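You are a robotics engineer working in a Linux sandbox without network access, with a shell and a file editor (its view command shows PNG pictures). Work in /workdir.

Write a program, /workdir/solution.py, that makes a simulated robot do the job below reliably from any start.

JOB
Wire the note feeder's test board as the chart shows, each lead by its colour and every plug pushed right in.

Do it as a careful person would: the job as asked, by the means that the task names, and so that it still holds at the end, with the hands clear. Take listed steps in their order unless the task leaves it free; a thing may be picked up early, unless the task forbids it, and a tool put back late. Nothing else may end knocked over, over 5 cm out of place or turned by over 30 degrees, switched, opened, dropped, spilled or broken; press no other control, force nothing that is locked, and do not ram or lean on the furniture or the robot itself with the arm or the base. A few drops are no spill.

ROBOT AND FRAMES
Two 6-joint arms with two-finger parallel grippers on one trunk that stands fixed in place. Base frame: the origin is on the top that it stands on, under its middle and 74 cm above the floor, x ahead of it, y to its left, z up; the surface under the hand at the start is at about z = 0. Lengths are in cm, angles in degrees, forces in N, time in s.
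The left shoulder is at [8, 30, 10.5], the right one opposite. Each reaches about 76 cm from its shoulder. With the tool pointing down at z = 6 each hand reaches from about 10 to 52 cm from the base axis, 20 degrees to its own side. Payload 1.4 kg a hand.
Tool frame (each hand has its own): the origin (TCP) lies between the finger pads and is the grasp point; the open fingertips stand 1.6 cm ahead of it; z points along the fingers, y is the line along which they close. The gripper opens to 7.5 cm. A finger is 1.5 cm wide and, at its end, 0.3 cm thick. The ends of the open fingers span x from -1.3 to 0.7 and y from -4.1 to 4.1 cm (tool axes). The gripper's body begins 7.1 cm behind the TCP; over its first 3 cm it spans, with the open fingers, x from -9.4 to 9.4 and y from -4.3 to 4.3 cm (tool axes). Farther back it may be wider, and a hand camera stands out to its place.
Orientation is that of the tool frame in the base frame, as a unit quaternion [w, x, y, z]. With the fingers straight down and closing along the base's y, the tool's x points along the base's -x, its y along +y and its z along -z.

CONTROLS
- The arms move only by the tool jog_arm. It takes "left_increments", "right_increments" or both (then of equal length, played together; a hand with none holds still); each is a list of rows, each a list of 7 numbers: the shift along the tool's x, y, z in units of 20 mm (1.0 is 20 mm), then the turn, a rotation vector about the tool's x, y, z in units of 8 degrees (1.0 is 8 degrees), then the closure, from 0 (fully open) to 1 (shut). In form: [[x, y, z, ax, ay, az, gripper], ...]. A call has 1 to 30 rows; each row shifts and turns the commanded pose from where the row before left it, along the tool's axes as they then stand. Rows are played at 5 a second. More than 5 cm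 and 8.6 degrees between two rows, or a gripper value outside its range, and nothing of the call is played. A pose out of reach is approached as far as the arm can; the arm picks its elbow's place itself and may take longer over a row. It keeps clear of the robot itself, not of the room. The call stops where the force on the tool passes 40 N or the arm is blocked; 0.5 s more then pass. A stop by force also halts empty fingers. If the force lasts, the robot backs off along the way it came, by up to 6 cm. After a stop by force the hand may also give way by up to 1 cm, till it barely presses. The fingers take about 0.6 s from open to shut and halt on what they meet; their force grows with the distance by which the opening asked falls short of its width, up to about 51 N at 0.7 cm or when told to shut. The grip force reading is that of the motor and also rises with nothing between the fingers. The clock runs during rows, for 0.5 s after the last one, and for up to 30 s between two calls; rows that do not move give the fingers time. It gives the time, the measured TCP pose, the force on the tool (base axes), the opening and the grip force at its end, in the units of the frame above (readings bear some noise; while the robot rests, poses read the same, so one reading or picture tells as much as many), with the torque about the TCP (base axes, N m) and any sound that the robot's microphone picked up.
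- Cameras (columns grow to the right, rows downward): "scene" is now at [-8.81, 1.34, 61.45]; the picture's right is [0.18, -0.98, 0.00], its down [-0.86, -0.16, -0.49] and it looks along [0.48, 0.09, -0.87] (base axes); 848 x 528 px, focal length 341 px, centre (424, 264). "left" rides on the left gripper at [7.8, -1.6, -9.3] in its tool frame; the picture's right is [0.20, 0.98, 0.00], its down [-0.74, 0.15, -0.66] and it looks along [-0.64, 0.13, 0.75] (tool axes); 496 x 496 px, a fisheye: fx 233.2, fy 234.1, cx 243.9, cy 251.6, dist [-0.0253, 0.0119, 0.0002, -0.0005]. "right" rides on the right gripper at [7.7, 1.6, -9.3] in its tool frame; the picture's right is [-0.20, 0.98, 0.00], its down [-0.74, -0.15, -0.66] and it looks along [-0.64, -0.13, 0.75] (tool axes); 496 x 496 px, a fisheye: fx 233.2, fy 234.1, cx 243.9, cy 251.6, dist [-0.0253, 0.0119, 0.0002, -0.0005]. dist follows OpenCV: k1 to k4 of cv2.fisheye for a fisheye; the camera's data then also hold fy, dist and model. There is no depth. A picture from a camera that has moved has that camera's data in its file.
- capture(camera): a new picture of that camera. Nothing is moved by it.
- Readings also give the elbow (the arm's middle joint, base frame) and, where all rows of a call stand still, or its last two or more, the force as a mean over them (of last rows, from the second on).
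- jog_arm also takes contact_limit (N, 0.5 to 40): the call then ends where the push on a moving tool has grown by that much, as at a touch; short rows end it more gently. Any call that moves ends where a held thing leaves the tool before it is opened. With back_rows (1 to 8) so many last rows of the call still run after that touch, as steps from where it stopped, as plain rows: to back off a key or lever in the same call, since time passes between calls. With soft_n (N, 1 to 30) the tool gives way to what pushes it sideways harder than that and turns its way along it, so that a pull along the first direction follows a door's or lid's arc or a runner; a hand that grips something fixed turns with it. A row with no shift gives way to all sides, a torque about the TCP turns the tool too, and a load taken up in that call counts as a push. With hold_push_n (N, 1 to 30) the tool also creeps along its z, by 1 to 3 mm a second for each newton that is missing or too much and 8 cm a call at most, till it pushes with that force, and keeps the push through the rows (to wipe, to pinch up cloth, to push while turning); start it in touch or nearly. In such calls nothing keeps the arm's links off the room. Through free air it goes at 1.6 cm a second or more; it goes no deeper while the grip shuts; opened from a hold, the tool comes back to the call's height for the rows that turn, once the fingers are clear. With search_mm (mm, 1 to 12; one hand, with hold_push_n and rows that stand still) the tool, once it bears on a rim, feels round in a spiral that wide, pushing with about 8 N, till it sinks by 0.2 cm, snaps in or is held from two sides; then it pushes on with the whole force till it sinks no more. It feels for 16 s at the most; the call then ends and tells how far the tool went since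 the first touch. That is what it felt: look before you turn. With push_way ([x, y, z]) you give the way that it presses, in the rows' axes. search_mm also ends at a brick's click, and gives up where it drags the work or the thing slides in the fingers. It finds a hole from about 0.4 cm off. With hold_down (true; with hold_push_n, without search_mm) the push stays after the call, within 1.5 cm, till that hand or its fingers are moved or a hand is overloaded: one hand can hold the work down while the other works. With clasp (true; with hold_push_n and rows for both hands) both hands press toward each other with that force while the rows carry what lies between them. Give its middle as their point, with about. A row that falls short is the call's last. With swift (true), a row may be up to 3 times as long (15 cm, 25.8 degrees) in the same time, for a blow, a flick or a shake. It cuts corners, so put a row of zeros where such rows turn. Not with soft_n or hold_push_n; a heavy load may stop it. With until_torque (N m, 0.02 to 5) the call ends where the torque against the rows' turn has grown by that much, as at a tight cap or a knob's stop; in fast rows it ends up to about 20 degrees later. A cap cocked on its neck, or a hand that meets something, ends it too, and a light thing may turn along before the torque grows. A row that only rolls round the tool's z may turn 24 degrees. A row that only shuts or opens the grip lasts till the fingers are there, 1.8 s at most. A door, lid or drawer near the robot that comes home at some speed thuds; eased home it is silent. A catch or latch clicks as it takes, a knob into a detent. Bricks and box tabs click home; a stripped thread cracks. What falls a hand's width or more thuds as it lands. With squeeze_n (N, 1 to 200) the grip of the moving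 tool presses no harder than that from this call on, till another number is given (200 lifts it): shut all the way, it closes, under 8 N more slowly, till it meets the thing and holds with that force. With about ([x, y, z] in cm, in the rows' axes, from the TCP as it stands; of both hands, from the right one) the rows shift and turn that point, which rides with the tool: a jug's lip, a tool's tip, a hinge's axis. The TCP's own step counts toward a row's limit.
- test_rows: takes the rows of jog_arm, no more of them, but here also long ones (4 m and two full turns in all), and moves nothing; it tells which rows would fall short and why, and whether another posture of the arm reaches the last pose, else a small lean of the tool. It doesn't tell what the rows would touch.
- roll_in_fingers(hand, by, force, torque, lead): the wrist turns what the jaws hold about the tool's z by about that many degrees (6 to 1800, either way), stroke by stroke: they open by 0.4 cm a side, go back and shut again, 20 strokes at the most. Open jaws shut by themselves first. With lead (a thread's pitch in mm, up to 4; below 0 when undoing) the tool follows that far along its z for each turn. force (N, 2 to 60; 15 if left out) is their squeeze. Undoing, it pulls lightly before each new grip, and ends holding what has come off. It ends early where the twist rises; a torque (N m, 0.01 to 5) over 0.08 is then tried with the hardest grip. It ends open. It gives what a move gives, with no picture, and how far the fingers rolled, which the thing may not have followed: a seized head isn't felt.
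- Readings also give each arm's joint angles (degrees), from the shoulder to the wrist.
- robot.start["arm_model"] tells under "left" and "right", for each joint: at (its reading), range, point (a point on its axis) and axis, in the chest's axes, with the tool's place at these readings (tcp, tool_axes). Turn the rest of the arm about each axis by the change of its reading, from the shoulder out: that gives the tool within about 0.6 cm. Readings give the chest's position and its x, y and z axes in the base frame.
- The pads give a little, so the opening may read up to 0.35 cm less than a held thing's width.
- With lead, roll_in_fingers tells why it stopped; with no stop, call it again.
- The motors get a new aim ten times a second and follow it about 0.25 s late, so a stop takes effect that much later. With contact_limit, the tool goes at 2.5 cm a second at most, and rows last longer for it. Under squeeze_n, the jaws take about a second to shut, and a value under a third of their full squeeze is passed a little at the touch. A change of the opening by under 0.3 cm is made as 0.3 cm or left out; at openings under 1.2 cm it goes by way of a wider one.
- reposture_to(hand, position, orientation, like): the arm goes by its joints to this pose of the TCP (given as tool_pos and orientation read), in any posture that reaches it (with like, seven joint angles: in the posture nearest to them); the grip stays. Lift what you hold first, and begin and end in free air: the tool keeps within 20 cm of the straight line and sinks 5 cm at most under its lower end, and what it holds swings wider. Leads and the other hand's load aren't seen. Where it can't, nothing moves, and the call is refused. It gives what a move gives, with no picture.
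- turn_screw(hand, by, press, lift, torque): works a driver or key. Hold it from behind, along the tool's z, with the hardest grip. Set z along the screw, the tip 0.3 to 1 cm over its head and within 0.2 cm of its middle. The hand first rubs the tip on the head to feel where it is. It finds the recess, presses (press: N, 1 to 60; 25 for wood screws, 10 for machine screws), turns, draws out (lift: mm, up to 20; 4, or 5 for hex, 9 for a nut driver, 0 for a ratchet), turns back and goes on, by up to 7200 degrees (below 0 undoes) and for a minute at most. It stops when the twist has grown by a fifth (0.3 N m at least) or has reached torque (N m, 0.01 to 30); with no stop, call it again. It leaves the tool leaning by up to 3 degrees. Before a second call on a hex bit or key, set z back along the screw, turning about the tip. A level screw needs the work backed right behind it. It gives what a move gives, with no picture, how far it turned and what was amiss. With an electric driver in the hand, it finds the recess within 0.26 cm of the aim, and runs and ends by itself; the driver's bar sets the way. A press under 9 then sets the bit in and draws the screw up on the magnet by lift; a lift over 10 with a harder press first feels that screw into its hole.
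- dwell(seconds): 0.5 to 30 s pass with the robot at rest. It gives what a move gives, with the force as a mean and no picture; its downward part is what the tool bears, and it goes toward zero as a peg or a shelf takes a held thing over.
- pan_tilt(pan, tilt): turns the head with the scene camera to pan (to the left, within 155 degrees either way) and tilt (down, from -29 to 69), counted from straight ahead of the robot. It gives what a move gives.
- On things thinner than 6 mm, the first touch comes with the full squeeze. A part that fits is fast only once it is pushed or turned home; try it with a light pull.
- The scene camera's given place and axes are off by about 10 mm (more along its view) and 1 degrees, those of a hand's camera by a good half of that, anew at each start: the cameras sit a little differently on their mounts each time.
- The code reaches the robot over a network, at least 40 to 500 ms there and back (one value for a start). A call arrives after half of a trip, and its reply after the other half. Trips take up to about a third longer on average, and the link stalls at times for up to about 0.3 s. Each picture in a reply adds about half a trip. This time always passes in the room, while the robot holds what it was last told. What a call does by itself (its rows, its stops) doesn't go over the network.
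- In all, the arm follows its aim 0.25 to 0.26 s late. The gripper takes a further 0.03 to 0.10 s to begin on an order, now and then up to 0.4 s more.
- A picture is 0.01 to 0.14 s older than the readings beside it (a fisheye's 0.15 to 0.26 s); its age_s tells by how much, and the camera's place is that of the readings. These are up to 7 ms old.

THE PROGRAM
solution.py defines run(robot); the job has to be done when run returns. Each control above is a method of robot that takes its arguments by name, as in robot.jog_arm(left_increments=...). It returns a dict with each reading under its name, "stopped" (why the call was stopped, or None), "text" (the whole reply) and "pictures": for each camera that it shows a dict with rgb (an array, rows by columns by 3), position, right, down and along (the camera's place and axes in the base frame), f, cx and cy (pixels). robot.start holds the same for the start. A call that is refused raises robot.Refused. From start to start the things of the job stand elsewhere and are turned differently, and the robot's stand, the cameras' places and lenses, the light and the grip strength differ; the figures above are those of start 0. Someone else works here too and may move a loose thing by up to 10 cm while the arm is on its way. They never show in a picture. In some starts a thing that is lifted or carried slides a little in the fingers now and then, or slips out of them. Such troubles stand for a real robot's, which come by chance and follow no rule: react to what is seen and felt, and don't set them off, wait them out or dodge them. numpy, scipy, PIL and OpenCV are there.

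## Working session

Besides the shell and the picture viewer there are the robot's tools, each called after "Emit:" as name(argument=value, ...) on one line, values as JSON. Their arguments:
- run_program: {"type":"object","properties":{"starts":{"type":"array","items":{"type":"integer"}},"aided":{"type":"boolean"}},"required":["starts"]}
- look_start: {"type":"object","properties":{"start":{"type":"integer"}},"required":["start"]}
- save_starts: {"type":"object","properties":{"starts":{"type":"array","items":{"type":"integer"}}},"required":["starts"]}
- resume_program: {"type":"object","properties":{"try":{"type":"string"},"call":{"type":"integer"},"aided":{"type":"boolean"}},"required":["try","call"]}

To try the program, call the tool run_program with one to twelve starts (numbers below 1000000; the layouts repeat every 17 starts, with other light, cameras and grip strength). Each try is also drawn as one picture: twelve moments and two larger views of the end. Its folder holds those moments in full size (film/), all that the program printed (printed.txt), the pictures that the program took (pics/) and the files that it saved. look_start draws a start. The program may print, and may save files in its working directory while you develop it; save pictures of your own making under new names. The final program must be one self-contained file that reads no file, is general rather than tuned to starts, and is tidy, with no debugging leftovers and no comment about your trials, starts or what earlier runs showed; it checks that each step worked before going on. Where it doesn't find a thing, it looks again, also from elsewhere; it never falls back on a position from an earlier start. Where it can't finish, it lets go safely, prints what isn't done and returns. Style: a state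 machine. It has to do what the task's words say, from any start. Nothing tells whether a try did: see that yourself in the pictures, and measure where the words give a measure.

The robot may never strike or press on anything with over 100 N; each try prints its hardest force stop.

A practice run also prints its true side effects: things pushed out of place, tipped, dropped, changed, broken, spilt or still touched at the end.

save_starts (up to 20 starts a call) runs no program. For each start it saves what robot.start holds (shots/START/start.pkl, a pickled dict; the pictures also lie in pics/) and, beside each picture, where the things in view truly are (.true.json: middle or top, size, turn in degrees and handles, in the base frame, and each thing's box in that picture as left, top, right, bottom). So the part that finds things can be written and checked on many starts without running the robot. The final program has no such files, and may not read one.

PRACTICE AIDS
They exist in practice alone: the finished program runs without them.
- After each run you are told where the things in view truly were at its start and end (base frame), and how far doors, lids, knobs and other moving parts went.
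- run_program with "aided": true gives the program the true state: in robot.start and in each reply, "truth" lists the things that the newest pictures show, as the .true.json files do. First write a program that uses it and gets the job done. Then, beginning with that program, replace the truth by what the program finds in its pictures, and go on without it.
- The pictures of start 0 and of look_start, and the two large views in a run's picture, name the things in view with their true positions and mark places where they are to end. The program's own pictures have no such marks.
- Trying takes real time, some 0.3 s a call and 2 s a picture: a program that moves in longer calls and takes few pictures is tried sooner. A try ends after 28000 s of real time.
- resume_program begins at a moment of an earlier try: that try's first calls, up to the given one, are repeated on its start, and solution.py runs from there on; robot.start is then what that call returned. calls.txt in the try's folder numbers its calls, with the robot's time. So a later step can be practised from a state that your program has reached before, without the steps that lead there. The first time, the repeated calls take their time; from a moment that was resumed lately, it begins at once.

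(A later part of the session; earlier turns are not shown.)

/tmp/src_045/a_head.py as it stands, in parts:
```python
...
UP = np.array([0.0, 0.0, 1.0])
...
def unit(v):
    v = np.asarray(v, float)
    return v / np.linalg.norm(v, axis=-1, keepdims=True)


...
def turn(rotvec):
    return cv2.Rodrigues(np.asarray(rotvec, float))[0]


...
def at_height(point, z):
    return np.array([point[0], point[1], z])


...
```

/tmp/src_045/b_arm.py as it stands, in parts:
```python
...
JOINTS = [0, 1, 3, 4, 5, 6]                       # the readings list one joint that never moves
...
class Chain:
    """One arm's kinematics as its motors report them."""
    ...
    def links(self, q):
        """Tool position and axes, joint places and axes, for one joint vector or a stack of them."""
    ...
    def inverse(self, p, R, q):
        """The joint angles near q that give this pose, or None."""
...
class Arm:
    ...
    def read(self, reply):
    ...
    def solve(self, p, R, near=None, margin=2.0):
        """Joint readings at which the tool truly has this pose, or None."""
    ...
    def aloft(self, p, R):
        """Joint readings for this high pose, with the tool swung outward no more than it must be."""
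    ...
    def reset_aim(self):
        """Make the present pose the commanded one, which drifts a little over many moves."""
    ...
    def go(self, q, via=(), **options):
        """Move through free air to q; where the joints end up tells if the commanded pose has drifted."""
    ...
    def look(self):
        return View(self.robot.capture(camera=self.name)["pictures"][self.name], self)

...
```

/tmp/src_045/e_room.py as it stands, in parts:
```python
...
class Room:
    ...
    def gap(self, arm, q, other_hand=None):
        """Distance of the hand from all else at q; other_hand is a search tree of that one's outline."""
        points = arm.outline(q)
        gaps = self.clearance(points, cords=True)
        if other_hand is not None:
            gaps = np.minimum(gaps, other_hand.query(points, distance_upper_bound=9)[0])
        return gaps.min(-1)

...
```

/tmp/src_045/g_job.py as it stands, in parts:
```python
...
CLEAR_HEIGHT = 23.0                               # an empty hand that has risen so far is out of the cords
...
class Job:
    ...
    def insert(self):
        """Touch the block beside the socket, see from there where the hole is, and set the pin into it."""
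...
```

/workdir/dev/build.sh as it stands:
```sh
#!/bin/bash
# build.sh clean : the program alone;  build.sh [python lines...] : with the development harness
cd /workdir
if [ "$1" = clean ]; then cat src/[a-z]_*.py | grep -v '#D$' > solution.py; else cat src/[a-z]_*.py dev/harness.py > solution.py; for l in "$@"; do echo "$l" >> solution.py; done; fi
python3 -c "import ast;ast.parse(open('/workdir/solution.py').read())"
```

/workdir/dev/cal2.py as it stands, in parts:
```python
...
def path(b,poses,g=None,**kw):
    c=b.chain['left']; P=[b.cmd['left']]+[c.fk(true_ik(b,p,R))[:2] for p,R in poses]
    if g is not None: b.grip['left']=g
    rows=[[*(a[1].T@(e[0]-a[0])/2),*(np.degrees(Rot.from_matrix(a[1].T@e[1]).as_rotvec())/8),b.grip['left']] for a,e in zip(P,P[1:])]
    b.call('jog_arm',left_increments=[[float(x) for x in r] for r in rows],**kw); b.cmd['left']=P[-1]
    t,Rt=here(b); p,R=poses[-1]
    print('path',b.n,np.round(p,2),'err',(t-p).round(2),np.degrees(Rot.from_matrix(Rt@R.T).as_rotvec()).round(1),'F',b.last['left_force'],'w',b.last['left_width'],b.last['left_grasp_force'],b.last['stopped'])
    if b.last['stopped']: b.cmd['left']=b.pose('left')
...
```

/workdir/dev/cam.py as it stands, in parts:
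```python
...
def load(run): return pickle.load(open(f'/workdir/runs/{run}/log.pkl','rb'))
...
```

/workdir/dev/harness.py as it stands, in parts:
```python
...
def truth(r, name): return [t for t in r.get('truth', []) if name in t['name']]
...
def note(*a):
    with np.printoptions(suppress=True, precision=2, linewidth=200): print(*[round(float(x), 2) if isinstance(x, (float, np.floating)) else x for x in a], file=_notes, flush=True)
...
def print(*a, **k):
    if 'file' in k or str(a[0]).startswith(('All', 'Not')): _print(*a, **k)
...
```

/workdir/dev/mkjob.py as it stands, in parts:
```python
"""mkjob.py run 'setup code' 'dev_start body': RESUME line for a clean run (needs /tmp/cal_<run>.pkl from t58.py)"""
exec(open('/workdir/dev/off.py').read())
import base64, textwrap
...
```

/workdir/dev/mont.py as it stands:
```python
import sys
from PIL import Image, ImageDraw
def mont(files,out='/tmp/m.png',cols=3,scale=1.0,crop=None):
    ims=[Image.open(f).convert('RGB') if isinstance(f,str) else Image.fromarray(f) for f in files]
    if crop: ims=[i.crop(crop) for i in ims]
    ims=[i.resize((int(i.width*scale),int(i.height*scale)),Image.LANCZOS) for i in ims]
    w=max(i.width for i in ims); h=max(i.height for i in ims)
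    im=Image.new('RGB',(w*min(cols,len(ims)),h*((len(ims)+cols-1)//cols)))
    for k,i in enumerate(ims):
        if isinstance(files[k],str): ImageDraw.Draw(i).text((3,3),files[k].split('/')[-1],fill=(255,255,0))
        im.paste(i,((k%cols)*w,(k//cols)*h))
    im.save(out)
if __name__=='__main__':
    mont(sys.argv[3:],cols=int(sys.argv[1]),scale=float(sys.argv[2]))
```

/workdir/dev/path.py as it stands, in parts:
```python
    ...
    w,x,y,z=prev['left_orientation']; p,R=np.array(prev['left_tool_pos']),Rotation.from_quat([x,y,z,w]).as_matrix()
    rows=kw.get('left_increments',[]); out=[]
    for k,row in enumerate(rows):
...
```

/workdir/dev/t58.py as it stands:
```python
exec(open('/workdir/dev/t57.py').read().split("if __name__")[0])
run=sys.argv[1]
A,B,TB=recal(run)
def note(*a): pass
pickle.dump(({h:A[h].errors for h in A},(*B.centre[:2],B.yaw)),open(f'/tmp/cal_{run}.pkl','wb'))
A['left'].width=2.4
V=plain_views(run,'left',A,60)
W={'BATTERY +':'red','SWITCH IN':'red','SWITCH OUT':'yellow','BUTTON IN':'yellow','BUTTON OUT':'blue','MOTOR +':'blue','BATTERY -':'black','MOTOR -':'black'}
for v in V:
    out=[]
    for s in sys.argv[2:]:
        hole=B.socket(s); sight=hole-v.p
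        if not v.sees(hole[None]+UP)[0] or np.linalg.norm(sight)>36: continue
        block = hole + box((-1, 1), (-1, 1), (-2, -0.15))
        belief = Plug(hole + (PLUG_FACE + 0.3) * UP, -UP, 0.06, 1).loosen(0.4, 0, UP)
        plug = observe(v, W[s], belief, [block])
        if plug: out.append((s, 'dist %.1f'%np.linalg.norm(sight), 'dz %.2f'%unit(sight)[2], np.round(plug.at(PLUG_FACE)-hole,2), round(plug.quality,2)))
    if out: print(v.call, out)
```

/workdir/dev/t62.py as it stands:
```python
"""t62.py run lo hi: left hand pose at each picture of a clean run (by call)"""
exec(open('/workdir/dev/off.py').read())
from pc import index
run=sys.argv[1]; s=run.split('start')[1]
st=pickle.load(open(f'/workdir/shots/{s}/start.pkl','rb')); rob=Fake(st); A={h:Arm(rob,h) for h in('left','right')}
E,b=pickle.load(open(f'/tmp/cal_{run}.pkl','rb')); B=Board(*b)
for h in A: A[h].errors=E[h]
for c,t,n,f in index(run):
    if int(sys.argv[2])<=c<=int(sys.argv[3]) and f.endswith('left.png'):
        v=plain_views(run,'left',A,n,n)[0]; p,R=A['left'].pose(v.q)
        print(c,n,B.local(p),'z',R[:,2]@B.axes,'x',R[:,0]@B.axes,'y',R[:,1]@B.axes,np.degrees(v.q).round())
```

```bash
cd /workdir; python3 - <<'E'
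import pickle,glob,re,collections
K=collections.Counter(); S=collections.Counter()
for f in sorted(glob.glob('runs/0[234]*/log.pkl')):
    try: L=pickle.load(open(f,'rb'))
    except Exception as e: continue
    for n,kw,r in L:
        for k in r:
            if not re.match(r'(left|right)_|time|stopped|pictures|truth|chest|head|arm_model',k): K[(n,re.sub(r'[\d.]+','#',k)[:150],re.sub(r'[\d.]+','#',str(r[k]))[:150] if k!='text' else '')]+=1
        if r.get('stopped'): S[(n,re.sub(r'[\d.]+','#',r['stopped']))]+=1
for k,v in K.most_common(30): print(v,k)
for k,v in S.most_common(): print(v,k)
L=pickle.load(open('runs/047_start517/log.pkl','rb'))
print(L[1][2].get('text')); print(L[37][2].get('text'))
E
```

```text
30984 ('jog_arm', "left joints allow a turn about the tool's z of", '[#, -#]')
11931 ('capture', 'taken', '')
8333 ('jog_arm', 'stops so far', '#, the hardest at # N')
7446 ('jog_arm', "right joints allow a turn about the tool's z of", '[#, -#]')
1520 ('jog_arm', 'stops so far', '#')
700 ('jog_arm', "left joints allow a turn about the tool's z of", '[#, #]')
436 ('jog_arm', 'heard', 'snap')
267 ('jog_arm', 'hardest press of base, trunk or arm so far', '# N')
60 ('jog_arm', "right joints allow a turn about the tool's z of", '[#, #]')
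51 ('reposture_to', 'stops so far', '#, the hardest at # N')
44 ('jog_arm', 'the right forearm leant on something, up to # N', '')
37 ('jog_arm', 'text', '')
22 ('jog_arm', 'left hand out of reach, approached as far as the arm can', "row # (row #: the arm would meet the robot's body; short by # cm and # degrees)")
14 ('reposture_to', 'stops so far', '#')
8 ('jog_arm', 'left hand out of reach, approached as far as the arm can', 'row # (row #: joint # at its end (# is at the shoulder); short by # cm and # degrees)')
6 ('start', "left joints allow a turn about the tool's z of", '[#, -#]')
6 ('jog_arm', 'the left upper arm leant on something, up to # N', '')
4 ('jog_arm', 'heard', 'pop')
4 ('jog_arm', 'left hand out of reach, approached as far as the arm can', 'row # (row #: joint #, # at its end (# is at the shoulder); short by # cm and # degrees)')
4 ('capture', 'text', '')
2 ('jog_arm', 'heard', 'thud')
2 ('start', 'taken', '')
2 ('jog_arm', 'left hand out of reach, approached as far as the arm can', "row # (row #: the arm can't take that pose from this posture; short by # cm and # degrees)")
1 ('pan_tilt', 'stops so far', '#, the hardest at # N')
1 ('start', 'text', '')
1 ('start', 'stops so far', '#, the hardest at # N')
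1 ('reposture_to', 'text', '')
48 ('jog_arm', 'stopped in row # (left hand): the force on the tool passed its limit at # N (the readings are from after the stop); the commanded pose is now the measured one')
22 ('jog_arm', 'stopped in row # (right hand): the arm was blocked (forearm on something outside); the commanded pose is now the measured one')
4 ('jog_arm', 'stopped in row # (right hand): the arm was blocked; the commanded pose is now the measured one')
4 ('jog_arm', 'stopped in row # (left hand): the arm was blocked; the commanded pose is now the measured one')
2 ('jog_arm', 'stopped in row # (left hand): the held thing left the tool; the commanded pose is now the measured one')
1 ('jog_arm', 'stopped in row # (right hand): the force on the tool passed its limit at # N (the readings are from after the stop); the commanded pose is now the measured one')
time: 627.1
left_tool_pos: [30.43, 39.66, 7.94]
left_orientation: [0.183, -0.414, 0.889, 0.074]
left_force: [-1.9, 0.1, 1.2]
left_ft_torque: [0.03, -0.07, -0.06]
left_width: 1.09
left_grasp_force: 53.7
left_joint angles: [-19.6, -11.8, 0.0, 125.7, 45.7, 100.2, 28.4]
left_elbow: [2.78, 28.89, 36.31]
right_tool_pos: [35.41, -29.85, 17.46]
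right_orientation: [0.059, 0.007, 0.998, 0.003]
right_force: [-0.9, -0.8, -0.4]
right_ft_torque: [0.05, -0.01, -0.04]
right_width: 2.41
right_grasp_force: 0.1
right_joint angles: [0.0, 9.3, 0.0, 82.3, 81.6, 89.7, 0.8]
right_elbow: [12.3, -30.0, 36.6]
chest position: [-0.0, 0.01, 10.5]
chest axes: [[1.0, 0.0, 0.0], [0.0, 1.0, 0.0], [0.0, 0.0, 1.0]]
head pan, tilt: [25.0, 49.9]
stops so far: 1, the hardest at 40 N
time: 689.8
left_tool_pos: [30.18, 39.38, 6.27]
left_orientation: [0.206, -0.408, 0.885, 0.09]
left_force: [-3.5, 0.1, 4.3]
left_ft_torque: [-0.01, -0.12, 0.01]
left_width: 1.09
left_grasp_force: 54.0
left_joint angles: [-17.6, -14.0, 0.0, 131.9, 39.3, 103.0, 29.4]
left_elbow: [1.81, 28.69, 36.1]
right_tool_pos: [35.41, -29.86, 17.45]
right_orientation: [0.059, 0.007, 0.998, 0.003]
right_force: [0.7, -0.7, -0.7]
right_ft_torque: [0.0, -0.04, 0.01]
right_width: 2.41
right_grasp_force: 0.0
right_joint angles: [0.0, 9.4, 0.0, 82.2, 81.6, 89.7, 0.8]
right_elbow: [12.31, -30.01, 36.48]
left joints allow a turn about the tool's z of: [160.0, -90.0]
chest position: [-0.0, 0.01, 10.5]
chest axes: [[1.0, 0.0, 0.0001], [0.0, 1.0, 0.0001], [-0.0001, -0.0001, 1.0]]
head pan, tilt: [25.0, 49.9]
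stops so far: 2, the hardest at 48 N
stopped in row 3 (left hand): the force on the tool passed its limit at 48 N (the readings are from after the stop); the commanded pose is now the measured one
```

```bash
cd /workdir; awk '{print $4}' runs/045_start517/calls.txt | sort | uniq -c; grep -n repost runs/045_start517/calls.txt | tr '\n' ' '; sed -n 362,382p runs/045_start517/calls.txt | awk '{printf "%s:%s:%s ", $1,$2,substr($4,1,3)}'; echo; cat runs/047_start517/calls.txt | tail -44 | awk '{printf "%s:%s:%s ", $1,$2,substr($4,1,3)}'; echo; python3 - <<'E'
import pickle,glob,re,collections
import numpy as np
for f in sorted(glob.glob('runs/044*/log.pkl'))[:4]+['runs/047_start517/log.pkl']:
    L=pickle.load(open(f,'rb')); S=pickle.load(open(f.replace('log','states'),'rb')); S={k:pickle.loads(v)[0] for k,v in S.items()}
    out=[]
    for i,(n,kw,r) in enumerate(L):
        if 'heard' in r:
            k=max(k for k in S if k<i); out.append(f"{r['heard']}:{S[k]}+{i-k}")
    print(f,out)
E
```

```text
    174 capture
    669 jog_arm
      1 pan_tilt
     16 reposture_to
68:68 178.4 s reposture_to 69:69 179.6 s reposture_to 157:157 348.7 s reposture_to 158:158 349.8 s reposture_to 239:239 497.9 s reposture_to 240:240 499.1 s reposture_to 377:377 763.8 s reposture_to 378:378 764.8 s reposture_to 471:471 932.8 s reposture_to 472:472 933.8 s reposture_to 555:555 1096.4 s reposture_to 556:556 1097.4 s reposture_to 653:653 1285.1 s reposture_to 654:654 1286.2 s reposture_to 755:755 1492.4 s reposture_to 756:756 1493.5 s reposture_to 362:735.9:jog 363:737.8:jog 364:739.4:jog 365:740.9:jog 366:742.2:jog 367:743.5:jog 368:744.5:jog 369:745.6:jog 370:746.6:jog 371:749.1:jog 372:752.6:jog 373:756.3:jog 374:756.6:cap 375:760.5:jog 376:760.9:cap 377:763.8:rep 378:764.8:rep 379:768.9:jog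 380:769.3:cap 381:771.5:jog 382:773.2:jog 
301:625.5:jog 302:625.9:cap 303:627.1:rep 304:628.2:jog 305:628.6:cap 306:631.2:jog 307:632.8:jog 308:634.5:jog 309:636.2:jog 310:637.9:jog 311:639.5:jog 312:641.2:jog 313:645.9:jog 314:647.2:jog 315:647.5:cap 316:649.0:jog 317:650.9:jog 318:652.6:jog 319:654.3:jog 320:655.9:jog 321:657.6:jog 322:659.3:jog 323:660.9:jog 324:662.6:jog 325:664.3:jog 326:669.8:jog 327:671.3:jog 328:671.7:cap 329:673.1:jog 330:675.1:jog 331:676.7:jog 332:678.4:jog 333:680.1:jog 334:681.8:jog 335:683.4:jog 336:685.1:jog 337:686.8:jog 338:688.4:jog 339:689.8:jog 340:691.0:jog 341:692.5:jog 342:693.6:jog 343:693.9:cap 344:696.6:jog 
runs/044_start498/log.pkl ['snap:seat+3', 'snap:seat+3', 'snap:seat+4', 'snap:seat+14', 'snap:seat+3', 'snap:seat+3', 'snap:seat+4', 'snap:seat+4']
runs/044_start499/log.pkl ['snap:seat+3', 'snap:seat+3', 'snap:seat+4', 'snap:seat+3', 'snap:seat+3', 'snap:seat+2', 'snap:seat+3', 'snap:seat+4']
runs/044_start500/log.pkl ['snap:seat+7', 'snap:seat+3', 'snap:seat+5', 'snap:seat+3', 'snap:seat+6', 'snap:seat+14', 'snap:seat+5', 'snap:seat+15']
runs/044_start501/log.pkl ['snap:seat+5', 'snap:seat+3', 'snap:seat+5', 'snap:seat+4', 'snap:seat+6', 'snap:seat+3', 'snap:seat+4', 'snap:seat+3']
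runs/047_start517/log.pkl ['snap:seat+16']
```

```bash
cd /workdir; cat > dev/t63.py <<'E'
import pickle,glob,re,collections,math
import numpy as np
rows=[]
for f in sorted(glob.glob('runs/0[234]*/log.pkl')):
    try:
        L=pickle.load(open(f,'rb')); S=pickle.load(open(f.replace('log','states'),'rb'))
    except Exception: continue
    S={k:pickle.loads(v) for k,v in S.items()}; ks=sorted(S)
    for a,b in zip(ks,ks[1:]+[len(L)]):
        name,plain=S[a]; j=plain[1]
        heard=[(i-a,L[i][2]['heard'],round(L[i][2]['left_force'][2])) for i in range(a+1,min(b+1,len(L))) if 'heard' in L[i][2]]
        if name!='seat':
            if heard: print('   other',f.split('/')[1],a,name,heard)
            continue
        hole=j['hole']; z=None
        for i in range(b,min(b+12,len(L))):
            T=[t['centre'] for t in L[i][2].get('truth',[]) if t['name']==j['colour']+' plug' and math.dist(t['centre'][:2],hole[:2])<2.5] if L[i][0]=='capture' else []
            if T: z=T[0][2]; break
        rows.append((f.split('/')[1],a,j['socket'],heard,z))
C=collections.Counter((tuple(h[1] for h in r[3]),r[4]) for r in rows)
for k,v in sorted(C.items(),key=str): print(v,k)
for r in rows:
    if tuple(h[1] for h in r[3])!=('snap',) or (r[4] and r[4]>5.9): print(r)
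print(np.percentile([r[3][0][2] for r in rows if r[3]],[0,10,50,90,100]))
E
python3 dev/t63.py
```

```text
Traceback (most recent call last):
  File "/workdir/dev/t63.py", line 15, in <module>
    hole=j['hole']; z=None
         ~^^^^^^^^
KeyError: 'hole'
```

```bash
cd /workdir; sed -i "s/        hole=j\['hole'\]; z=None/        if j.get('hole') is None: continue\n        hole=j['hole']; z=None/" dev/t63.py; python3 dev/t63.py
```

```text
   other 030_start2 522 approach [(1, 'pop', 0)]
   other 031_start3 268 fetch [(3, 'thud', -1)]
   other 031_start5 748 approach [(1, 'pop', -4)]
   other 031_start5 878 present [(1, 'pop', -1)]
   other 031_start6 458 find [(41, 'pop', -8), (46, 'thud', 0)]
307 (('snap',), 5.8)
97 (('snap',), 5.9)
6 (('snap',), 6.0)
24 (('snap',), None)
1 ((), 4.7)
17 ((), 5.8)
5 ((), 6.0)
2 ((), 6.2)
('026_start0', 347, 'MOTOR -', [], 6.0)
('026_start2', 456, 'BUTTON OUT', [], 6.2)
('026_start5', 294, 'BUTTON OUT', [], 6.0)
('026_start5', 355, 'BATTERY +', [], 6.0)
('026_start8', 181, 'BUTTON IN', [], 6.2)
('026_start8', 612, 'BATTERY +', [], 6.0)
('026_start8', 777, 'BUTTON IN', [], 5.8)
('026_start8', 806, 'SWITCH IN', [], 5.8)
('026_start8', 854, 'SWITCH OUT', [], 5.8)
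('026_start8', 880, 'SWITCH OUT', [], 5.8)
('026_start8', 910, 'BATTERY -', [], 5.8)
('026_start8', 936, 'BATTERY -', [], 5.8)
('026_start8', 970, 'BATTERY +', [], 5.8)
('026_start8', 993, 'BATTERY +', [], 5.8)
('029_start11', 503, 'BATTERY -', [], 4.7)
('029_start13', 945, 'BUTTON OUT', [], 6.0)
('030_start1', 499, 'BATTERY +', [(5, 'snap', 22)], 6.0)
('030_start1', 587, 'SWITCH IN', [(2, 'snap', 14)], 6.0)
('030_start1', 829, 'SWITCH IN', [], 5.8)
('030_start2', 783, 'SWITCH IN', [], 5.8)
('030_start2', 827, 'SWITCH IN', [], 5.8)
('034_start14', 618, 'SWITCH IN', [(5, 'snap', 21)], 6.0)
('036_start209', 793, 'SWITCH IN', [], 5.8)
('036_start211', 524, 'BATTERY +', [(2, 'snap', 12)], 6.0)
('036_start211', 1070, 'MOTOR -', [], 5.8)
('036_start211', 1146, 'SWITCH OUT', [], 5.8)
('036_start211', 1194, 'BUTTON OUT', [], 5.8)
('036_start211', 1233, 'BUTTON OUT', [], 5.8)
('036_start211', 1317, 'MOTOR +', [], 5.8)
('044_start503', 467, 'BATTERY +', [(8, 'snap', 33)], 6.0)
('044_start509', 473, 'BATTERY +', [(3, 'snap', 16)], 6.0)
[-1.  11.3 17.  23.  35. ]
```

```bash
cd /workdir; python3 dev/t62.py 045_start513 790 830;  python3 dev/mkjob.py 045_start513 "done('black','yellow','red','blue'); job.todo=[]; job.colour='blue'; job.socket='BUTTON OUT'; job.hole=B.socket(job.socket); job.left.opening=2.4" "
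left.reset_aim()
self.robot.pan_tilt(pan=30, tilt=50); self.robot.capture(camera='scene')
target = left.place(np.array([-5.0, 0, -5]))
note('target', room.board.local(target))
Q, S = room.viewpoints(right, at_height(target, 14), 18, 34, steepest=0.75)
note(len(Q))
done = []
for q, s in zip(Q, S):
    if len(done) < 4 and all(s @ d < 0.93 for d in done) and np.linalg.norm(right.outline(q)[:, None] - left.outline(), axis=-1).min() > 5:
        try:
            room.travel(right, q, rest=3); right.look(); done.append(s); note(s @ room.board.axes)
        except Setback as e: note(e)
raise _Enough" > /tmp/res.txt; bash dev/build.sh "$(cat /tmp/res.txt)"
```

```text
792 852 [11.48 -2.63 12.49] z [ 0.01  0.54 -0.84] x [-0.02 -0.84 -0.54] y [-1.    0.02  0.  ] [ 29. -23. 126.  49. 108.  23.]
794 854 [10.57 -3.06  8.5 ] z [ 0.02  0.53 -0.85] x [-0.02 -0.85 -0.53] y [-1.    0.03 -0.01] [ 26. -24. 135.  40. 105.  21.]
796 857 [11.48 -3.85  8.11] z [ 0.02  0.51 -0.86] x [-0.02 -0.86 -0.51] y [-1.    0.02 -0.01] [ 30. -23. 135.  42. 106.  24.]
818 879 [11.2  -6.48  9.99] z [ 0.01  0.48 -0.88] x [-0.03 -0.88 -0.48] y [-1.    0.03  0.  ] [ 33. -27. 133.  51. 107.  27.]
821 882 [10.44 -9.11 20.5 ] z [-0.03  0.32 -0.95] x [-0.06 -0.95 -0.32] y [-1.    0.05  0.05] [ 32. -19. 102.  84. 104.  27.]
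824 885 [ 16.79 -12.36  19.54] z [ 0.19  0.35 -0.92] x [-0.17 -0.91 -0.38] y [-0.97  0.23 -0.11] [ 48. -24. 108.  75. 100.  34.]
826 887 [ 14.89 -13.52  21.79] z [ 0.14  0.61 -0.78] x [ 0.37 -0.77 -0.52] y [-0.92 -0.22 -0.34] [ 59. -38. 113.  78. 119.  71.]
828 889 [ 18.06 -10.03  11.92] z [-0.03  0.4  -0.91] x [-0.91 -0.39 -0.14] y [-0.41  0.83  0.38] [ 62.  -9. 117.  65. 114.  -6.]
830 891 [ 18.06 -10.03  11.91] z [-0.03  0.4  -0.91] x [-0.91 -0.39 -0.14] y [-0.41  0.83  0.38] [ 62.  -9. 117.  64. 114.  -6.]
```

Emit:
resume_program(try="045_start513", call=818, aided=true)

```text
start 513: the program ran to its end; ended at 1524 s after 7 calls; force stops 0; side effects: fd blue lead is still touched; picture: runs/048_start513/film.png
truly, at the start (base frame, cm): red lead middle [26.6, 5.8, 0.3]; red plug middle [35.9, 8.9, 0.6], turned 85.0 degrees; red plug middle [36.4, 4.9, 0.6], turned -79.0 degrees; yellow lead middle [26.8, 0.5, 0.3]; yellow plug middle [36.6, 1.0, 0.6], turned 78.0 degrees; yellow plug middle [35.9, -3.0, 0.6], turned -90.0 degrees; blue lead middle [40.7, 55.1, 0.3]; blue plug middle [41.2, 64.9, 0.6], turned 158.0 degrees; blue plug middle [45.1, 63.9, 0.6], turned 3.0 degrees; black lead middle [38.0, -10.7, 0.3]; black plug middle [44.7, -3.6, 0.6], turned 114.0 degrees; black plug middle [47.0, -6.8, 0.6], turned -43.0 degrees; test board middle [30.9, 32.2, 3.1], turned -88.0 degrees; wiring chart middle [61.3, 26.3, 13.3], turned -90.0 degrees
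truly, at the end (base frame, cm): red lead middle [35.4, 45.4, 12.0]; red plug middle [29.6, 42.6, 5.8], turned 10.0 degrees; red plug middle [35.5, 42.2, 5.8], turned -26.0 degrees; yellow lead middle [26.4, 33.0, 10.8]; yellow plug middle [28.3, 24.6, 5.8], turned 70.0 degrees; yellow plug middle [29.3, 38.6, 5.8], turned 53.0 degrees; blue lead middle [30.1, 22.0, 14.3]; blue plug middle [34.0, 20.2, 5.9], turned -13.0 degrees; blue plug middle [28.0, 20.6, 5.8], turned -99.0 degrees; black lead middle [36.5, 30.8, 11.4]; black plug middle [34.3, 24.2, 5.8], turned -23.0 degrees; black plug middle [35.3, 38.2, 5.8], turned 49.0 degrees; test board middle [31.8, 31.4, 3.0], turned -94.0 degrees; wiring chart middle [61.3, 26.3, 13.3], turned -90.0 degrees
```

```bash
cd /workdir; cat runs/048_start513/notes.txt; ls runs/048_start513/pics | tail -8; python3 - <<'E'
import glob,os,sys,numpy as np
from PIL import Image
sys.path.insert(0,'dev'); from mont import mont
F=sorted(glob.glob('runs/048_start513/pics/*.png'),key=lambda f:int(os.path.basename(f).split('_')[0]))
print(F[-6:])
E
```

```text
STATE dev_start blue BUTTON OUT call 0 t 1511.2
target [11.35 -4.56 16.72]
79
[-0.69  0.19 -0.7 ]
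[-0.78 -0.27 -0.57]
880_left.json
880_left.png
883_scene.json
883_scene.png
885_right.json
885_right.png
887_right.json
887_right.png
['runs/048_start513/pics/880_left.png', 'runs/048_start513/pics/883_scene.png', 'runs/048_start513/pics/885_right.png', 'runs/048_start513/pics/887_right.png']
```

View /workdir/runs/048_start513/film.png

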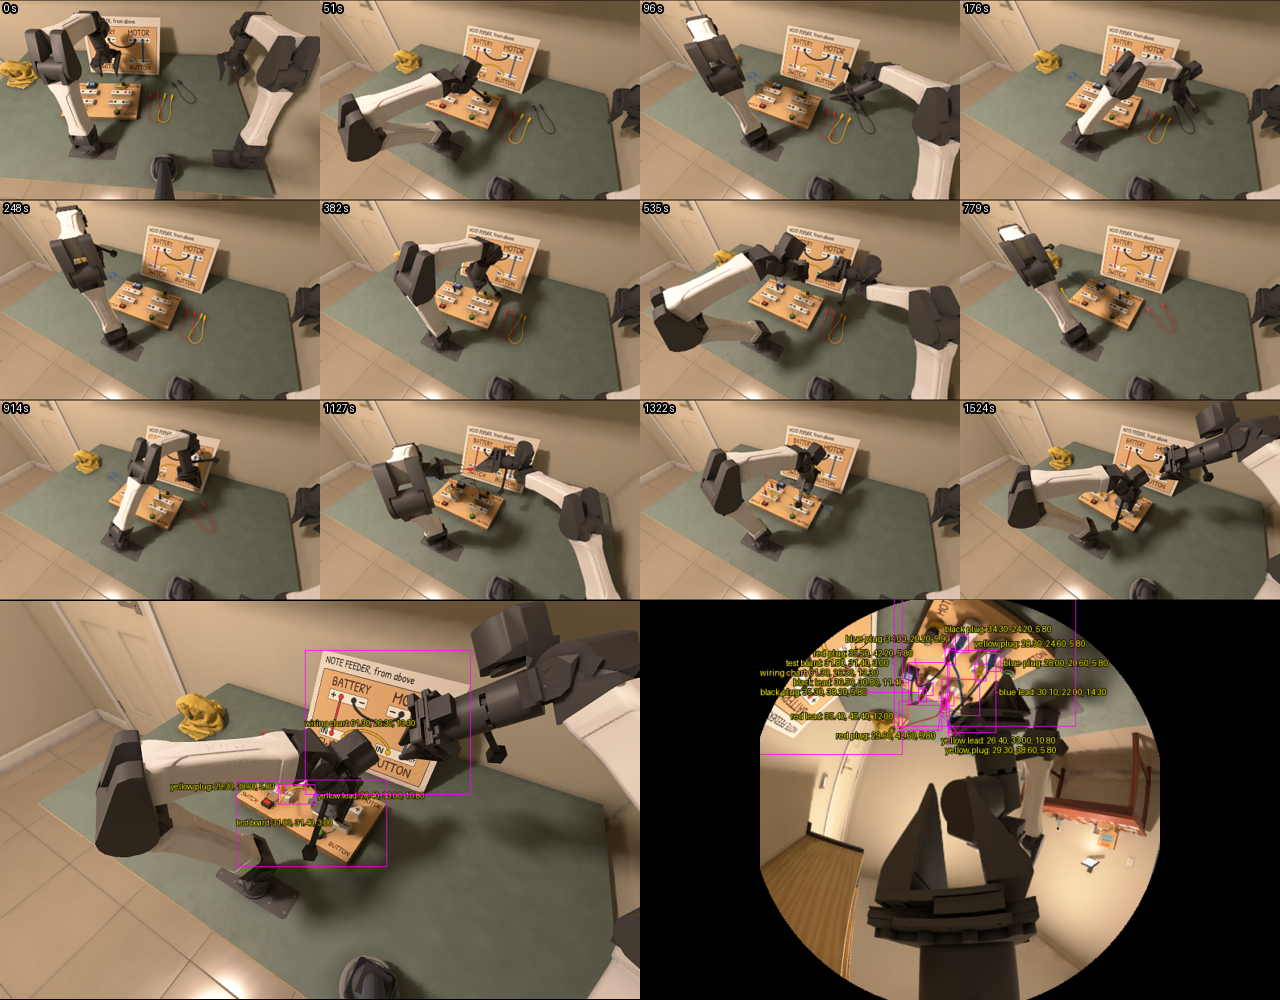

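```bash
cd /workdir; python3 - <<'E'
import glob,os,sys,numpy as np
from PIL import Image
sys.path.insert(0,'dev'); from mont import mont
ims=[]
for n in (885,887):
    x=np.rot90(np.array(Image.open(f'runs/048_start513/pics/{n}_right.png').convert('RGB')),2)/255.
    im=Image.fromarray((x**0.6*255).astype(np.uint8)).crop((100,200,400,496)); ims.append(np.array(im.resize((900,888),Image.LANCZOS)))
mont(ims,cols=2,out='/tmp/m.png')
E
```

```text
(no output)
```

View /tmp/m.png

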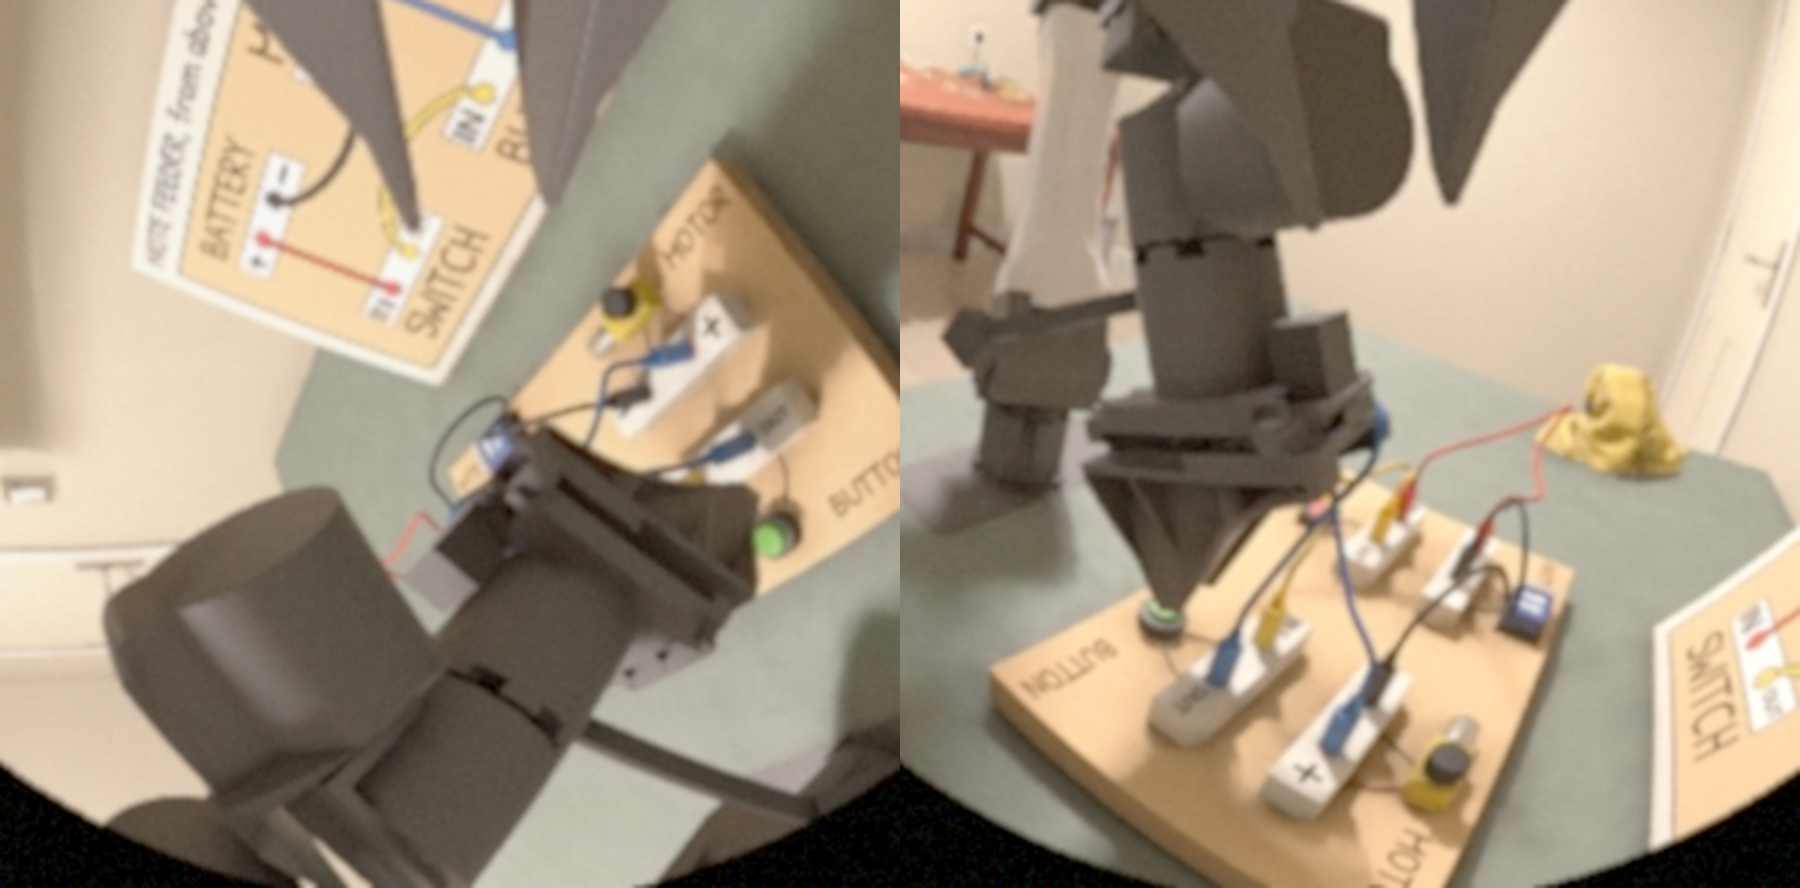

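```bash
cd /workdir; cat > dev/t64.py <<'E'
exec(open('/workdir/dev/off.py').read())
import collections
out=collections.defaultdict(list)
for f in sorted(glob.glob('/workdir/runs/0[34][4-7]*/log.pkl'))+sorted(glob.glob('/workdir/runs/031*/log.pkl')):
    try: L=pickle.load(open(f,'rb')); S=pickle.load(open(f.replace('log','states'),'rb'))
    except Exception: continue
    S={k:pickle.loads(v)[0] for k,v in S.items()}; st=L[0][2]
    if 'arm_model' not in st: continue
    ch=Chain(st['arm_model']['left'],st['chest position'],st['chest axes']); ks=sorted(S)
    for i,(n,kw,r) in enumerate(L):
        if n=='jog_arm' and 'left_increments' in kw and len(kw['left_increments'])<30:
            q=np.radians(r['left_joint angles'])[JOINTS]; p,R,pts,ax=ch.links(q)
            tq=(ax*(np.cross((p-pts)/100,r['left_force'])+r['left_ft_torque'])).sum(1)
            k=max(k for k in ks if k<i)
            out[S[k]].append((np.abs(tq[3:5]).max(),f.split('/')[-2],i,i-k,tq.round(2),r['left_tool_pos'][2],len(kw['left_increments'])))
for s,v in out.items():
    a=np.array([x[0] for x in v]); print(s,len(a),np.percentile(a,[50,90,99,99.9,100]).round(2))
for s in ('check','find'):
    for x in sorted(out[s],key=lambda x:-x[0])[:14]: print(s,x)
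E
python3 dev/t64.py
```

```text
survey 42 [0.55 0.8  1.04 1.1  1.1 ]
calibrate 656 [0.34 0.71 1.05 1.21 1.25]
plan 78 [0.62 0.96 1.85 2.02 2.04]
find 1238 [0.54 1.   1.59 2.58 2.75]
pick 3610 [0.28 0.98 1.74 2.4  2.42]
present 629 [0.39 0.77 1.32 1.93 2.03]
clamp 343 [0.38 0.56 0.76 1.5  1.8 ]
regrasp 3327 [0.19 0.38 0.62 0.98 1.23]
approach 1228 [0.52 1.02 1.66 2.28 2.37]
insert 1103 [0.27 0.53 0.72 0.86 0.88]
seat 7446 [0.58 1.36 2.24 2.92 3.27]
check 1396 [0.27 0.66 1.02 1.52 1.61]
inspect 143 [0.39 0.84 1.26 1.55 1.58]
recover 828 [0.49 1.06 1.65 2.38 2.7 ]
fetch 71 [0.25 1.02 1.72 2.11 2.15]
rake 65 [0.37 0.86 1.14 1.21 1.22]
retake 47 [0.18 0.36 0.55 0.61 0.61]
dev_start 1 [0.17 0.17 0.17 0.17 0.17]
check (np.float64(1.61420799498934), '036_start212', 759, 4, array([-0.58, -0.64, -1.89, -1.61,  0.19, -0.25]), 23.01, 5)
check (np.float64(1.596742588149728), '036_start212', 762, 3, array([ 0.38,  1.21,  2.2 ,  1.6 , -0.07,  0.23]), 23.23, 1)
check (np.float64(1.4137244420206203), '036_start212', 766, 4, array([-0.17,  0.15,  1.53,  1.41,  0.17, -0.2 ]), 23.36, 1)
check (np.float64(1.3461878322356948), '044_start509', 497, 3, array([ 0.29,  0.66,  1.98,  1.35, -0.11,  0.22]), 22.65, 7)
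check (np.float64(1.2779191919727495), '044_start503', 779, 3, array([-0.41,  0.84,  1.8 ,  1.28,  0.01, -0.22]), 22.63, 1)
check (np.float64(1.2022159106647616), '036_start213', 836, 4, array([-0.34, -0.51, -1.64, -1.2 ,  0.12, -0.22]), 22.27, 2)
check (np.float64(1.1188370378101422), '034_start10', 147, 3, array([ 0.02,  0.48,  1.62,  1.12, -0.14, -0.14]), 22.77, 7)
check (np.float64(1.0958469850045351), '034_start12', 214, 3, array([ 0.15,  0.57,  1.8 ,  1.1 , -0.03,  0.05]), 23.18, 7)
check (np.float64(1.0851025078096228), '044_start501', 236, 3, array([ 0.15, -0.07, -1.23, -1.09, -0.04,  0.18]), 23.33, 7)
check (np.float64(1.0770999940862878), '034_start10', 597, 3, array([-0.01,  0.41,  1.56,  1.08,  0.17,  0.01]), 23.14, 7)
check (np.float64(1.0632689752301698), '031_start7', 349, 3, array([-0.25,  0.62,  1.71,  1.06,  0.03, -0.1 ]), 22.46, 7)
check (np.float64(1.0598155475225512), '036_start211', 544, 3, array([ 0.47,  0.6 ,  1.58,  1.06, -0.13,  0.11]), 22.96, 7)
check (np.float64(1.0442703679250893), '044_start503', 776, 4, array([ 0.03,  1.02,  1.68,  1.04, -0.17, -0.16]), 22.63, 6)
check (np.float64(1.0215850673201854), '036_start207', 798, 1, array([-0.14,  0.54,  1.75,  1.02, -0.02, -0.07]), 22.55, 1)
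find (np.float64(2.7501353059581843), '031_start6', 497, 39, array([ 0.43,  2.62, -0.54, -2.75, -0.06,  0.49]), 16.44, 18)
find (np.float64(2.6478003106736043), '031_start6', 900, 4, array([ 0.43,  0.43, -2.18, -2.65, -0.44,  0.22]), 9.72, 10)
find (np.float64(2.360492464366998), '031_start6', 487, 29, array([-0.67,  6.25,  5.25,  2.36,  1.54, -0.37]), 11.26, 27)
find (np.float64(2.122417967873949), '031_start6', 485, 27, array([-0.52,  3.05,  0.62, -2.12,  1.1 ,  0.02]), 18.55, 12)
find (np.float64(2.0328289302488067), '031_start6', 477, 19, array([-0.65,  3.99,  3.32, -0.51,  2.03, -0.22]), 20.04, 12)
find (np.float64(1.9025700200197055), '031_start6', 463, 5, array([ 0.61,  0.83, -4.06, -1.9 , -0.68,  1.08]), 12.47, 7)
find (np.float64(1.8873166650214066), '031_start6', 495, 37, array([ 0.27,  4.32,  4.58,  0.21,  1.89, -0.84]), 19.86, 16)
find (np.float64(1.8041441679308114), '031_start6', 475, 17, array([ 2.46,  1.21,  2.65,  1.12,  1.8 , -0.87]), 8.53, 9)
find (np.float64(1.8009740777049137), '031_start6', 471, 13, array([-0.27,  4.92,  4.41,  1.8 ,  1.05, -0.34]), 12.95, 25)
find (np.float64(1.69949713041626), '031_start6', 467, 9, array([-0.  ,  3.55,  3.13, -0.32,  1.7 , -0.35]), 13.92, 11)
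find (np.float64(1.652266375614174), '036_start208', 588, 3, array([-1.99,  0.79,  1.96,  1.65,  0.27,  0.38]), 15.69, 8)
find (np.float64(1.6038637286886603), '031_start6', 489, 31, array([-0.32,  4.69,  2.32, -0.88,  1.6 ,  0.02]), 12.6, 7)
find (np.float64(1.6031272595144017), '031_start6', 473, 15, array([-0.24,  3.54,  1.75, -0.96,  1.6 ,  0.22]), 10.12, 9)
find (np.float64(1.5733578644589112), '036_start208', 783, 1, array([ 0.76,  1.09,  2.09,  1.57,  0.13, -0.24]), 10.81, 14)
```

```bash
cd /workdir; cat > dev/t64.py <<'E'
exec(open('/workdir/dev/off.py').read())
import collections
out=collections.defaultdict(list)
def pose(r):
    w,x,y,z=r['left_orientation']; return np.array(r['left_tool_pos']),Rotation.from_quat([x,y,z,w]).as_matrix()
for f in sorted(glob.glob('/workdir/runs/0[34][4-7]*/log.pkl'))+sorted(glob.glob('/workdir/runs/031*/log.pkl')):
    try: L=pickle.load(open(f,'rb')); S=pickle.load(open(f.replace('log','states'),'rb'))
    except Exception: continue
    S={k:pickle.loads(v)[0] for k,v in S.items()}; st=L[0][2]
    if 'arm_model' not in st: continue
    ch=Chain(st['arm_model']['left'],st['chest position'],st['chest axes']); ks=sorted(S); cmd=pose(st)
    for i,(n,kw,r) in enumerate(L):
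        if n=='reposture_to' and kw['hand']=='left': cmd=pose(r)
        if n=='jog_arm' and 'left_increments' in kw:
            p,R=cmd
            for row in kw['left_increments']:
                p=p+R@np.array(row[:3])*2; R=R@turn(np.radians(row[3:6])*8)
            cmd=p,R
            if r['stopped'] or any('out of reach' in k for k in r): cmd=pose(r); continue
            if len(kw['left_increments'])==30: continue
            pm,Rm=pose(r); k=max(k for k in ks if k<i)
            q=np.radians(r['left_joint angles'])[JOINTS]; qc=ch.inverse(p,R,q)
            if qc is None: continue
            e=np.degrees(qc-q)
            out[S[k]].append((round(float(np.abs(e[3:5]).max()),1),f.split('/')[-2],i,i-k,e.round(1),r['left_tool_pos'][2],len(kw['left_increments'])))
for s,v in out.items():
    a=np.array([x[0] for x in v]); print(s,len(a),np.percentile(a,[50,90,99,99.9,100]).round(2))
for s in ('check','find','approach','present'):
    v=[x for x in out[s] if x[1]!='031_start6' or x[2]<460]
    for x in sorted(v,key=lambda x:-x[0])[:10]: print(s,x)
E
python3 dev/t64.py
```

```text
survey 42 [0.5  0.7  0.82 0.89 0.9 ]
calibrate 656 [0.7  1.   1.83 2.78 3.3 ]
plan 77 [0.6  1.   1.55 1.68 1.7 ]
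find 1236 [ 0.9   2.    9.3  16.12 34.5 ]
pick 3605 [ 0.7   1.7   9.   13.04 16.7 ]
present 627 [ 0.9   1.8   3.45 17.85 27.8 ]
clamp 343 [ 0.9   1.8   3.26 21.34 27.8 ]
regrasp 3327 [ 0.8   1.7   3.7  26.88 41.1 ]
approach 1225 [ 0.8   1.5   2.98 16.34 21.  ]
insert 1103 [ 0.8   1.5   2.5  22.35 23.6 ]
seat 7391 [ 2.7   7.9  13.9  20.51 23.6 ]
check 1396 [ 0.8   1.7  22.4  31.48 32.2 ]
inspect 143 [ 0.7   1.5  27.2  28.14 28.3 ]
recover 821 [ 0.9   2.4  11.68 28.44 28.6 ]
fetch 70 [0.7  1.32 9.06 9.37 9.4 ]
rake 65 [0.7  1.3  2.85 3.26 3.3 ]
retake 47 [1.1  1.9  2.15 2.2  2.2 ]
dev_start 1 [0. 0. 0. 0. 0.]
check (32.2, '031_start4', 1022, 1, array([-24.2, -13. ,   9.9, -13.6, -32.2,  -4.7]), 24.25, 1)
check (31.8, '031_start4', 1021, 3, array([-23.9, -13.2,  10. , -13.8, -31.8,  -4.3]), 24.24, 1)
check (31.0, '031_start4', 1018, 3, array([-23.7, -13.6,  10. , -14.8, -31. ,  -3.5]), 24.28, 3)
check (31.0, '031_start4', 1019, 1, array([-23.7, -13.6,  10. , -14.8, -31. ,  -3.5]), 24.29, 1)
check (27.7, '031_start4', 1027, 3, array([  5.2, -14.2,   9.2, -27.7,   8.3,  -9.3]), 24.36, 13)
check (27.2, '031_start4', 1035, 3, array([  6.2, -14.5,   8.7, -27.2,   9.6,  -9.3]), 25.1, 1)
check (26.7, '031_start4', 1030, 1, array([  6.2, -14.6,   8.5, -26.7,   9.8,  -9.3]), 24.94, 1)
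check (26.7, '031_start4', 1032, 3, array([  6.4, -14.8,   8.7, -26.7,   9.8,  -9.1]), 25.09, 1)
check (26.7, '031_start4', 1033, 1, array([  6.4, -14.8,   8.7, -26.7,   9.8,  -9.1]), 25.1, 1)
check (26.6, '031_start4', 1029, 5, array([  6.2, -14.3,   8.5, -26.6,   9.8,  -9.3]), 25.02, 1)
find (34.5, '031_start4', 771, 3, array([  3.4, -11.3,   8.8, -34.5,  20.6, -24.8]), 20.06, 8)
find (16.9, '031_start4', 773, 5, array([  2.5,  -6.8, -10.3,  -5. ,  16.9,  -2.9]), 15.9, 9)
find (10.9, '031_start4', 812, 1, array([ -0.8, -12.9,  -3.1, -10.9,  -2.5,   2.5]), 22.09, 25)
find (7.8, '031_start6', 459, 1, array([-0.7, -1.4, -2.2, -3.1, -7.8,  1.7]), 12.78, 22)
find (6.7, '031_start4', 831, 1, array([ -0.3, -10.6,  -9.4,  -6.7,  -3.2,   1.9]), 14.04, 29)
find (6.5, '031_start4', 792, 1, array([ -0.3, -12.7,  -7.6,  -6.5,  -1.3,   0.8]), 21.83, 25)
find (6.1, '031_start4', 891, 1, array([ -0.5,  -9.9, -10.9,  -6.1,  -3.9,   2.7]), 12.32, 26)
find (5.4, '031_start4', 871, 1, array([ -0.1, -12. ,  -9.9,  -5.4,  -1.7,   0.5]), 22.62, 29)
find (5.2, '031_start4', 911, 2, array([ -0.5,  -3.6, -28. ,   5.2,  -4. ,   1.2]), 14.76, 1)
find (3.1, '031_start4', 928, 1, array([ -0.3,  -5.8, -23.9,   1.9,  -3.1,   0.9]), 12.15, 29)
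approach (21.0, '031_start4', 979, 2, array([  1.9, -11.3,   3.7, -21. ,   6.1,  -3.9]), 14.16, 11)
approach (19.7, '031_start4', 978, 1, array([ 15.9, -18.7,  10.1, -16.9,  19.7,   1.8]), 27.83, 18)
approach (4.7, '036_start208', 748, 1, array([ 1.7, -0.2, -3.1,  4.7,  3. , -0.6]), 26.78, 13)
approach (3.9, '031_start4', 530, 3, array([ 3.2, -0.5,  2.1, -1.2,  3.9,  0.1]), 50.21, 16)
approach (3.8, '036_start207', 687, 3, array([ 3.4, -0.5,  1. , -0.1,  3.8, -2.4]), 52.51, 11)
approach (3.7, '036_start207', 767, 1, array([ 2.4, -1.2, -0.3,  0.5,  3.7,  0.8]), 21.56, 17)
approach (3.7, '031_start4', 367, 3, array([ 2.9, -1.4,  1.9, -0.1,  3.7, -0.3]), 49.57, 28)
approach (3.6, '037_start310', 667, 1, array([ 0.2,  1.4, -2.5,  3.6,  0.6, -0.4]), 26.97, 12)
approach (3.6, '031_start4', 182, 3, array([ 2.8, -2.1,  2.8, -1.4,  3.6, -0.4]), 49.95, 22)
approach (3.4, '036_start207', 685, 1, array([ 2. , -0.4,  0.7, -0.3,  3.4,  0.2]), 24.6, 11)
present (27.8, '031_start4', 945, 1, array([ 11.7, -14.1,  10.4, -27.8,  21.6, -16.1]), 27.48, 19)
present (11.9, '031_start2', 570, 3, array([  1.4,  12. , -28.4,  11.9,  -0.3,   1.1]), 47.85, 21)
present (8.9, '031_start5', 885, 1, array([ 2.5, -0.9, -1. , -8.9, -1.2, -1.5]), 23.57, 6)
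present (6.4, '036_start211', 653, 1, array([-0.9, -3.7,  0.5, -6.4, -2.2,  1.7]), 21.76, 10)
present (6.2, '031_start5', 880, 2, array([ 2.7, -1.4,  0.4, -6.2,  0.3, -0.3]), 23.19, 14)
present (3.6, '031_start5', 571, 1, array([-1. , -3. , -0.2, -3.6, -1.1,  0.5]), 22.93, 9)
present (3.5, '037_start313', 626, 1, array([-0.6, -1.9, -1. , -3.5, -1.1,  1.4]), 23.39, 9)
present (3.3, '034_start16', 342, 2, array([ 2. , -1. ,  0.5, -1.9,  3.3, -0.8]), 23.5, 17)
present (3.3, '031_start7', 593, 1, array([-0.8, -3.6,  3. , -3.3, -2.1,  0.2]), 24.66, 9)
present (3.2, '036_start207', 653, 6, array([ 1.8, -0.9,  1.5, -1.5,  3.2, -0.6]), 20.6, 21)
```

```bash
cd /workdir; cat > /tmp/body.py <<'E'
left.reset_aim()
p0, R0 = left.pose(); q0 = left.q
ahead = unit(at_height(R0[:, 0], 0))
def test(tag):
    p, R = left.pose(); here = left.q
    goal = left.aloft(at_height(p, CLEAR_HEIGHT), R)
    left.go(goal, speed=10.0, rest=0)
    err = np.degrees(left.q - goal); left.look()
    note(tag, 'rise error', err, left.pose()[0] - left.pose(goal)[0], [(t['centre'], t.get('tilt')) for t in truth({'truth': self.robot.truth}, 'board')])
    if np.abs(err[3:5]).max() < 3: raise _Enough
    left.go(q0, speed=6.0)
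test('plain')
for back, dz, pitch in MOVES:
    R = turn(math.radians(pitch) * np.cross(ahead, UP)) @ R0
    p = p0 + back * ahead + dz * UP
    q = left.solve(p, R, left.q)
    note('move', back, dz, pitch, q is not None and (np.degrees(q), room.gap(left, q)), R[:, 2] @ room.board.axes)
    if q is None: continue
    left.go(q, speed=6.0); left.look()
    test((back, dz, pitch))
raise _Enough
E
python3 dev/mkjob.py 045_start513 "done('black','yellow','red','blue'); job.todo=[]; job.colour='blue'; job.socket='BUTTON OUT'; job.hole=B.socket(job.socket); job.left.opening=2.4" "$(cat /tmp/body.py)" > /tmp/res.txt; bash dev/build.sh "MOVES=[(4,-1.5,0),(6,0,15),(6,0,30),(3,3,45),(0,3,55)]" "$(cat /tmp/res.txt)"
```

```text
(no output)
```

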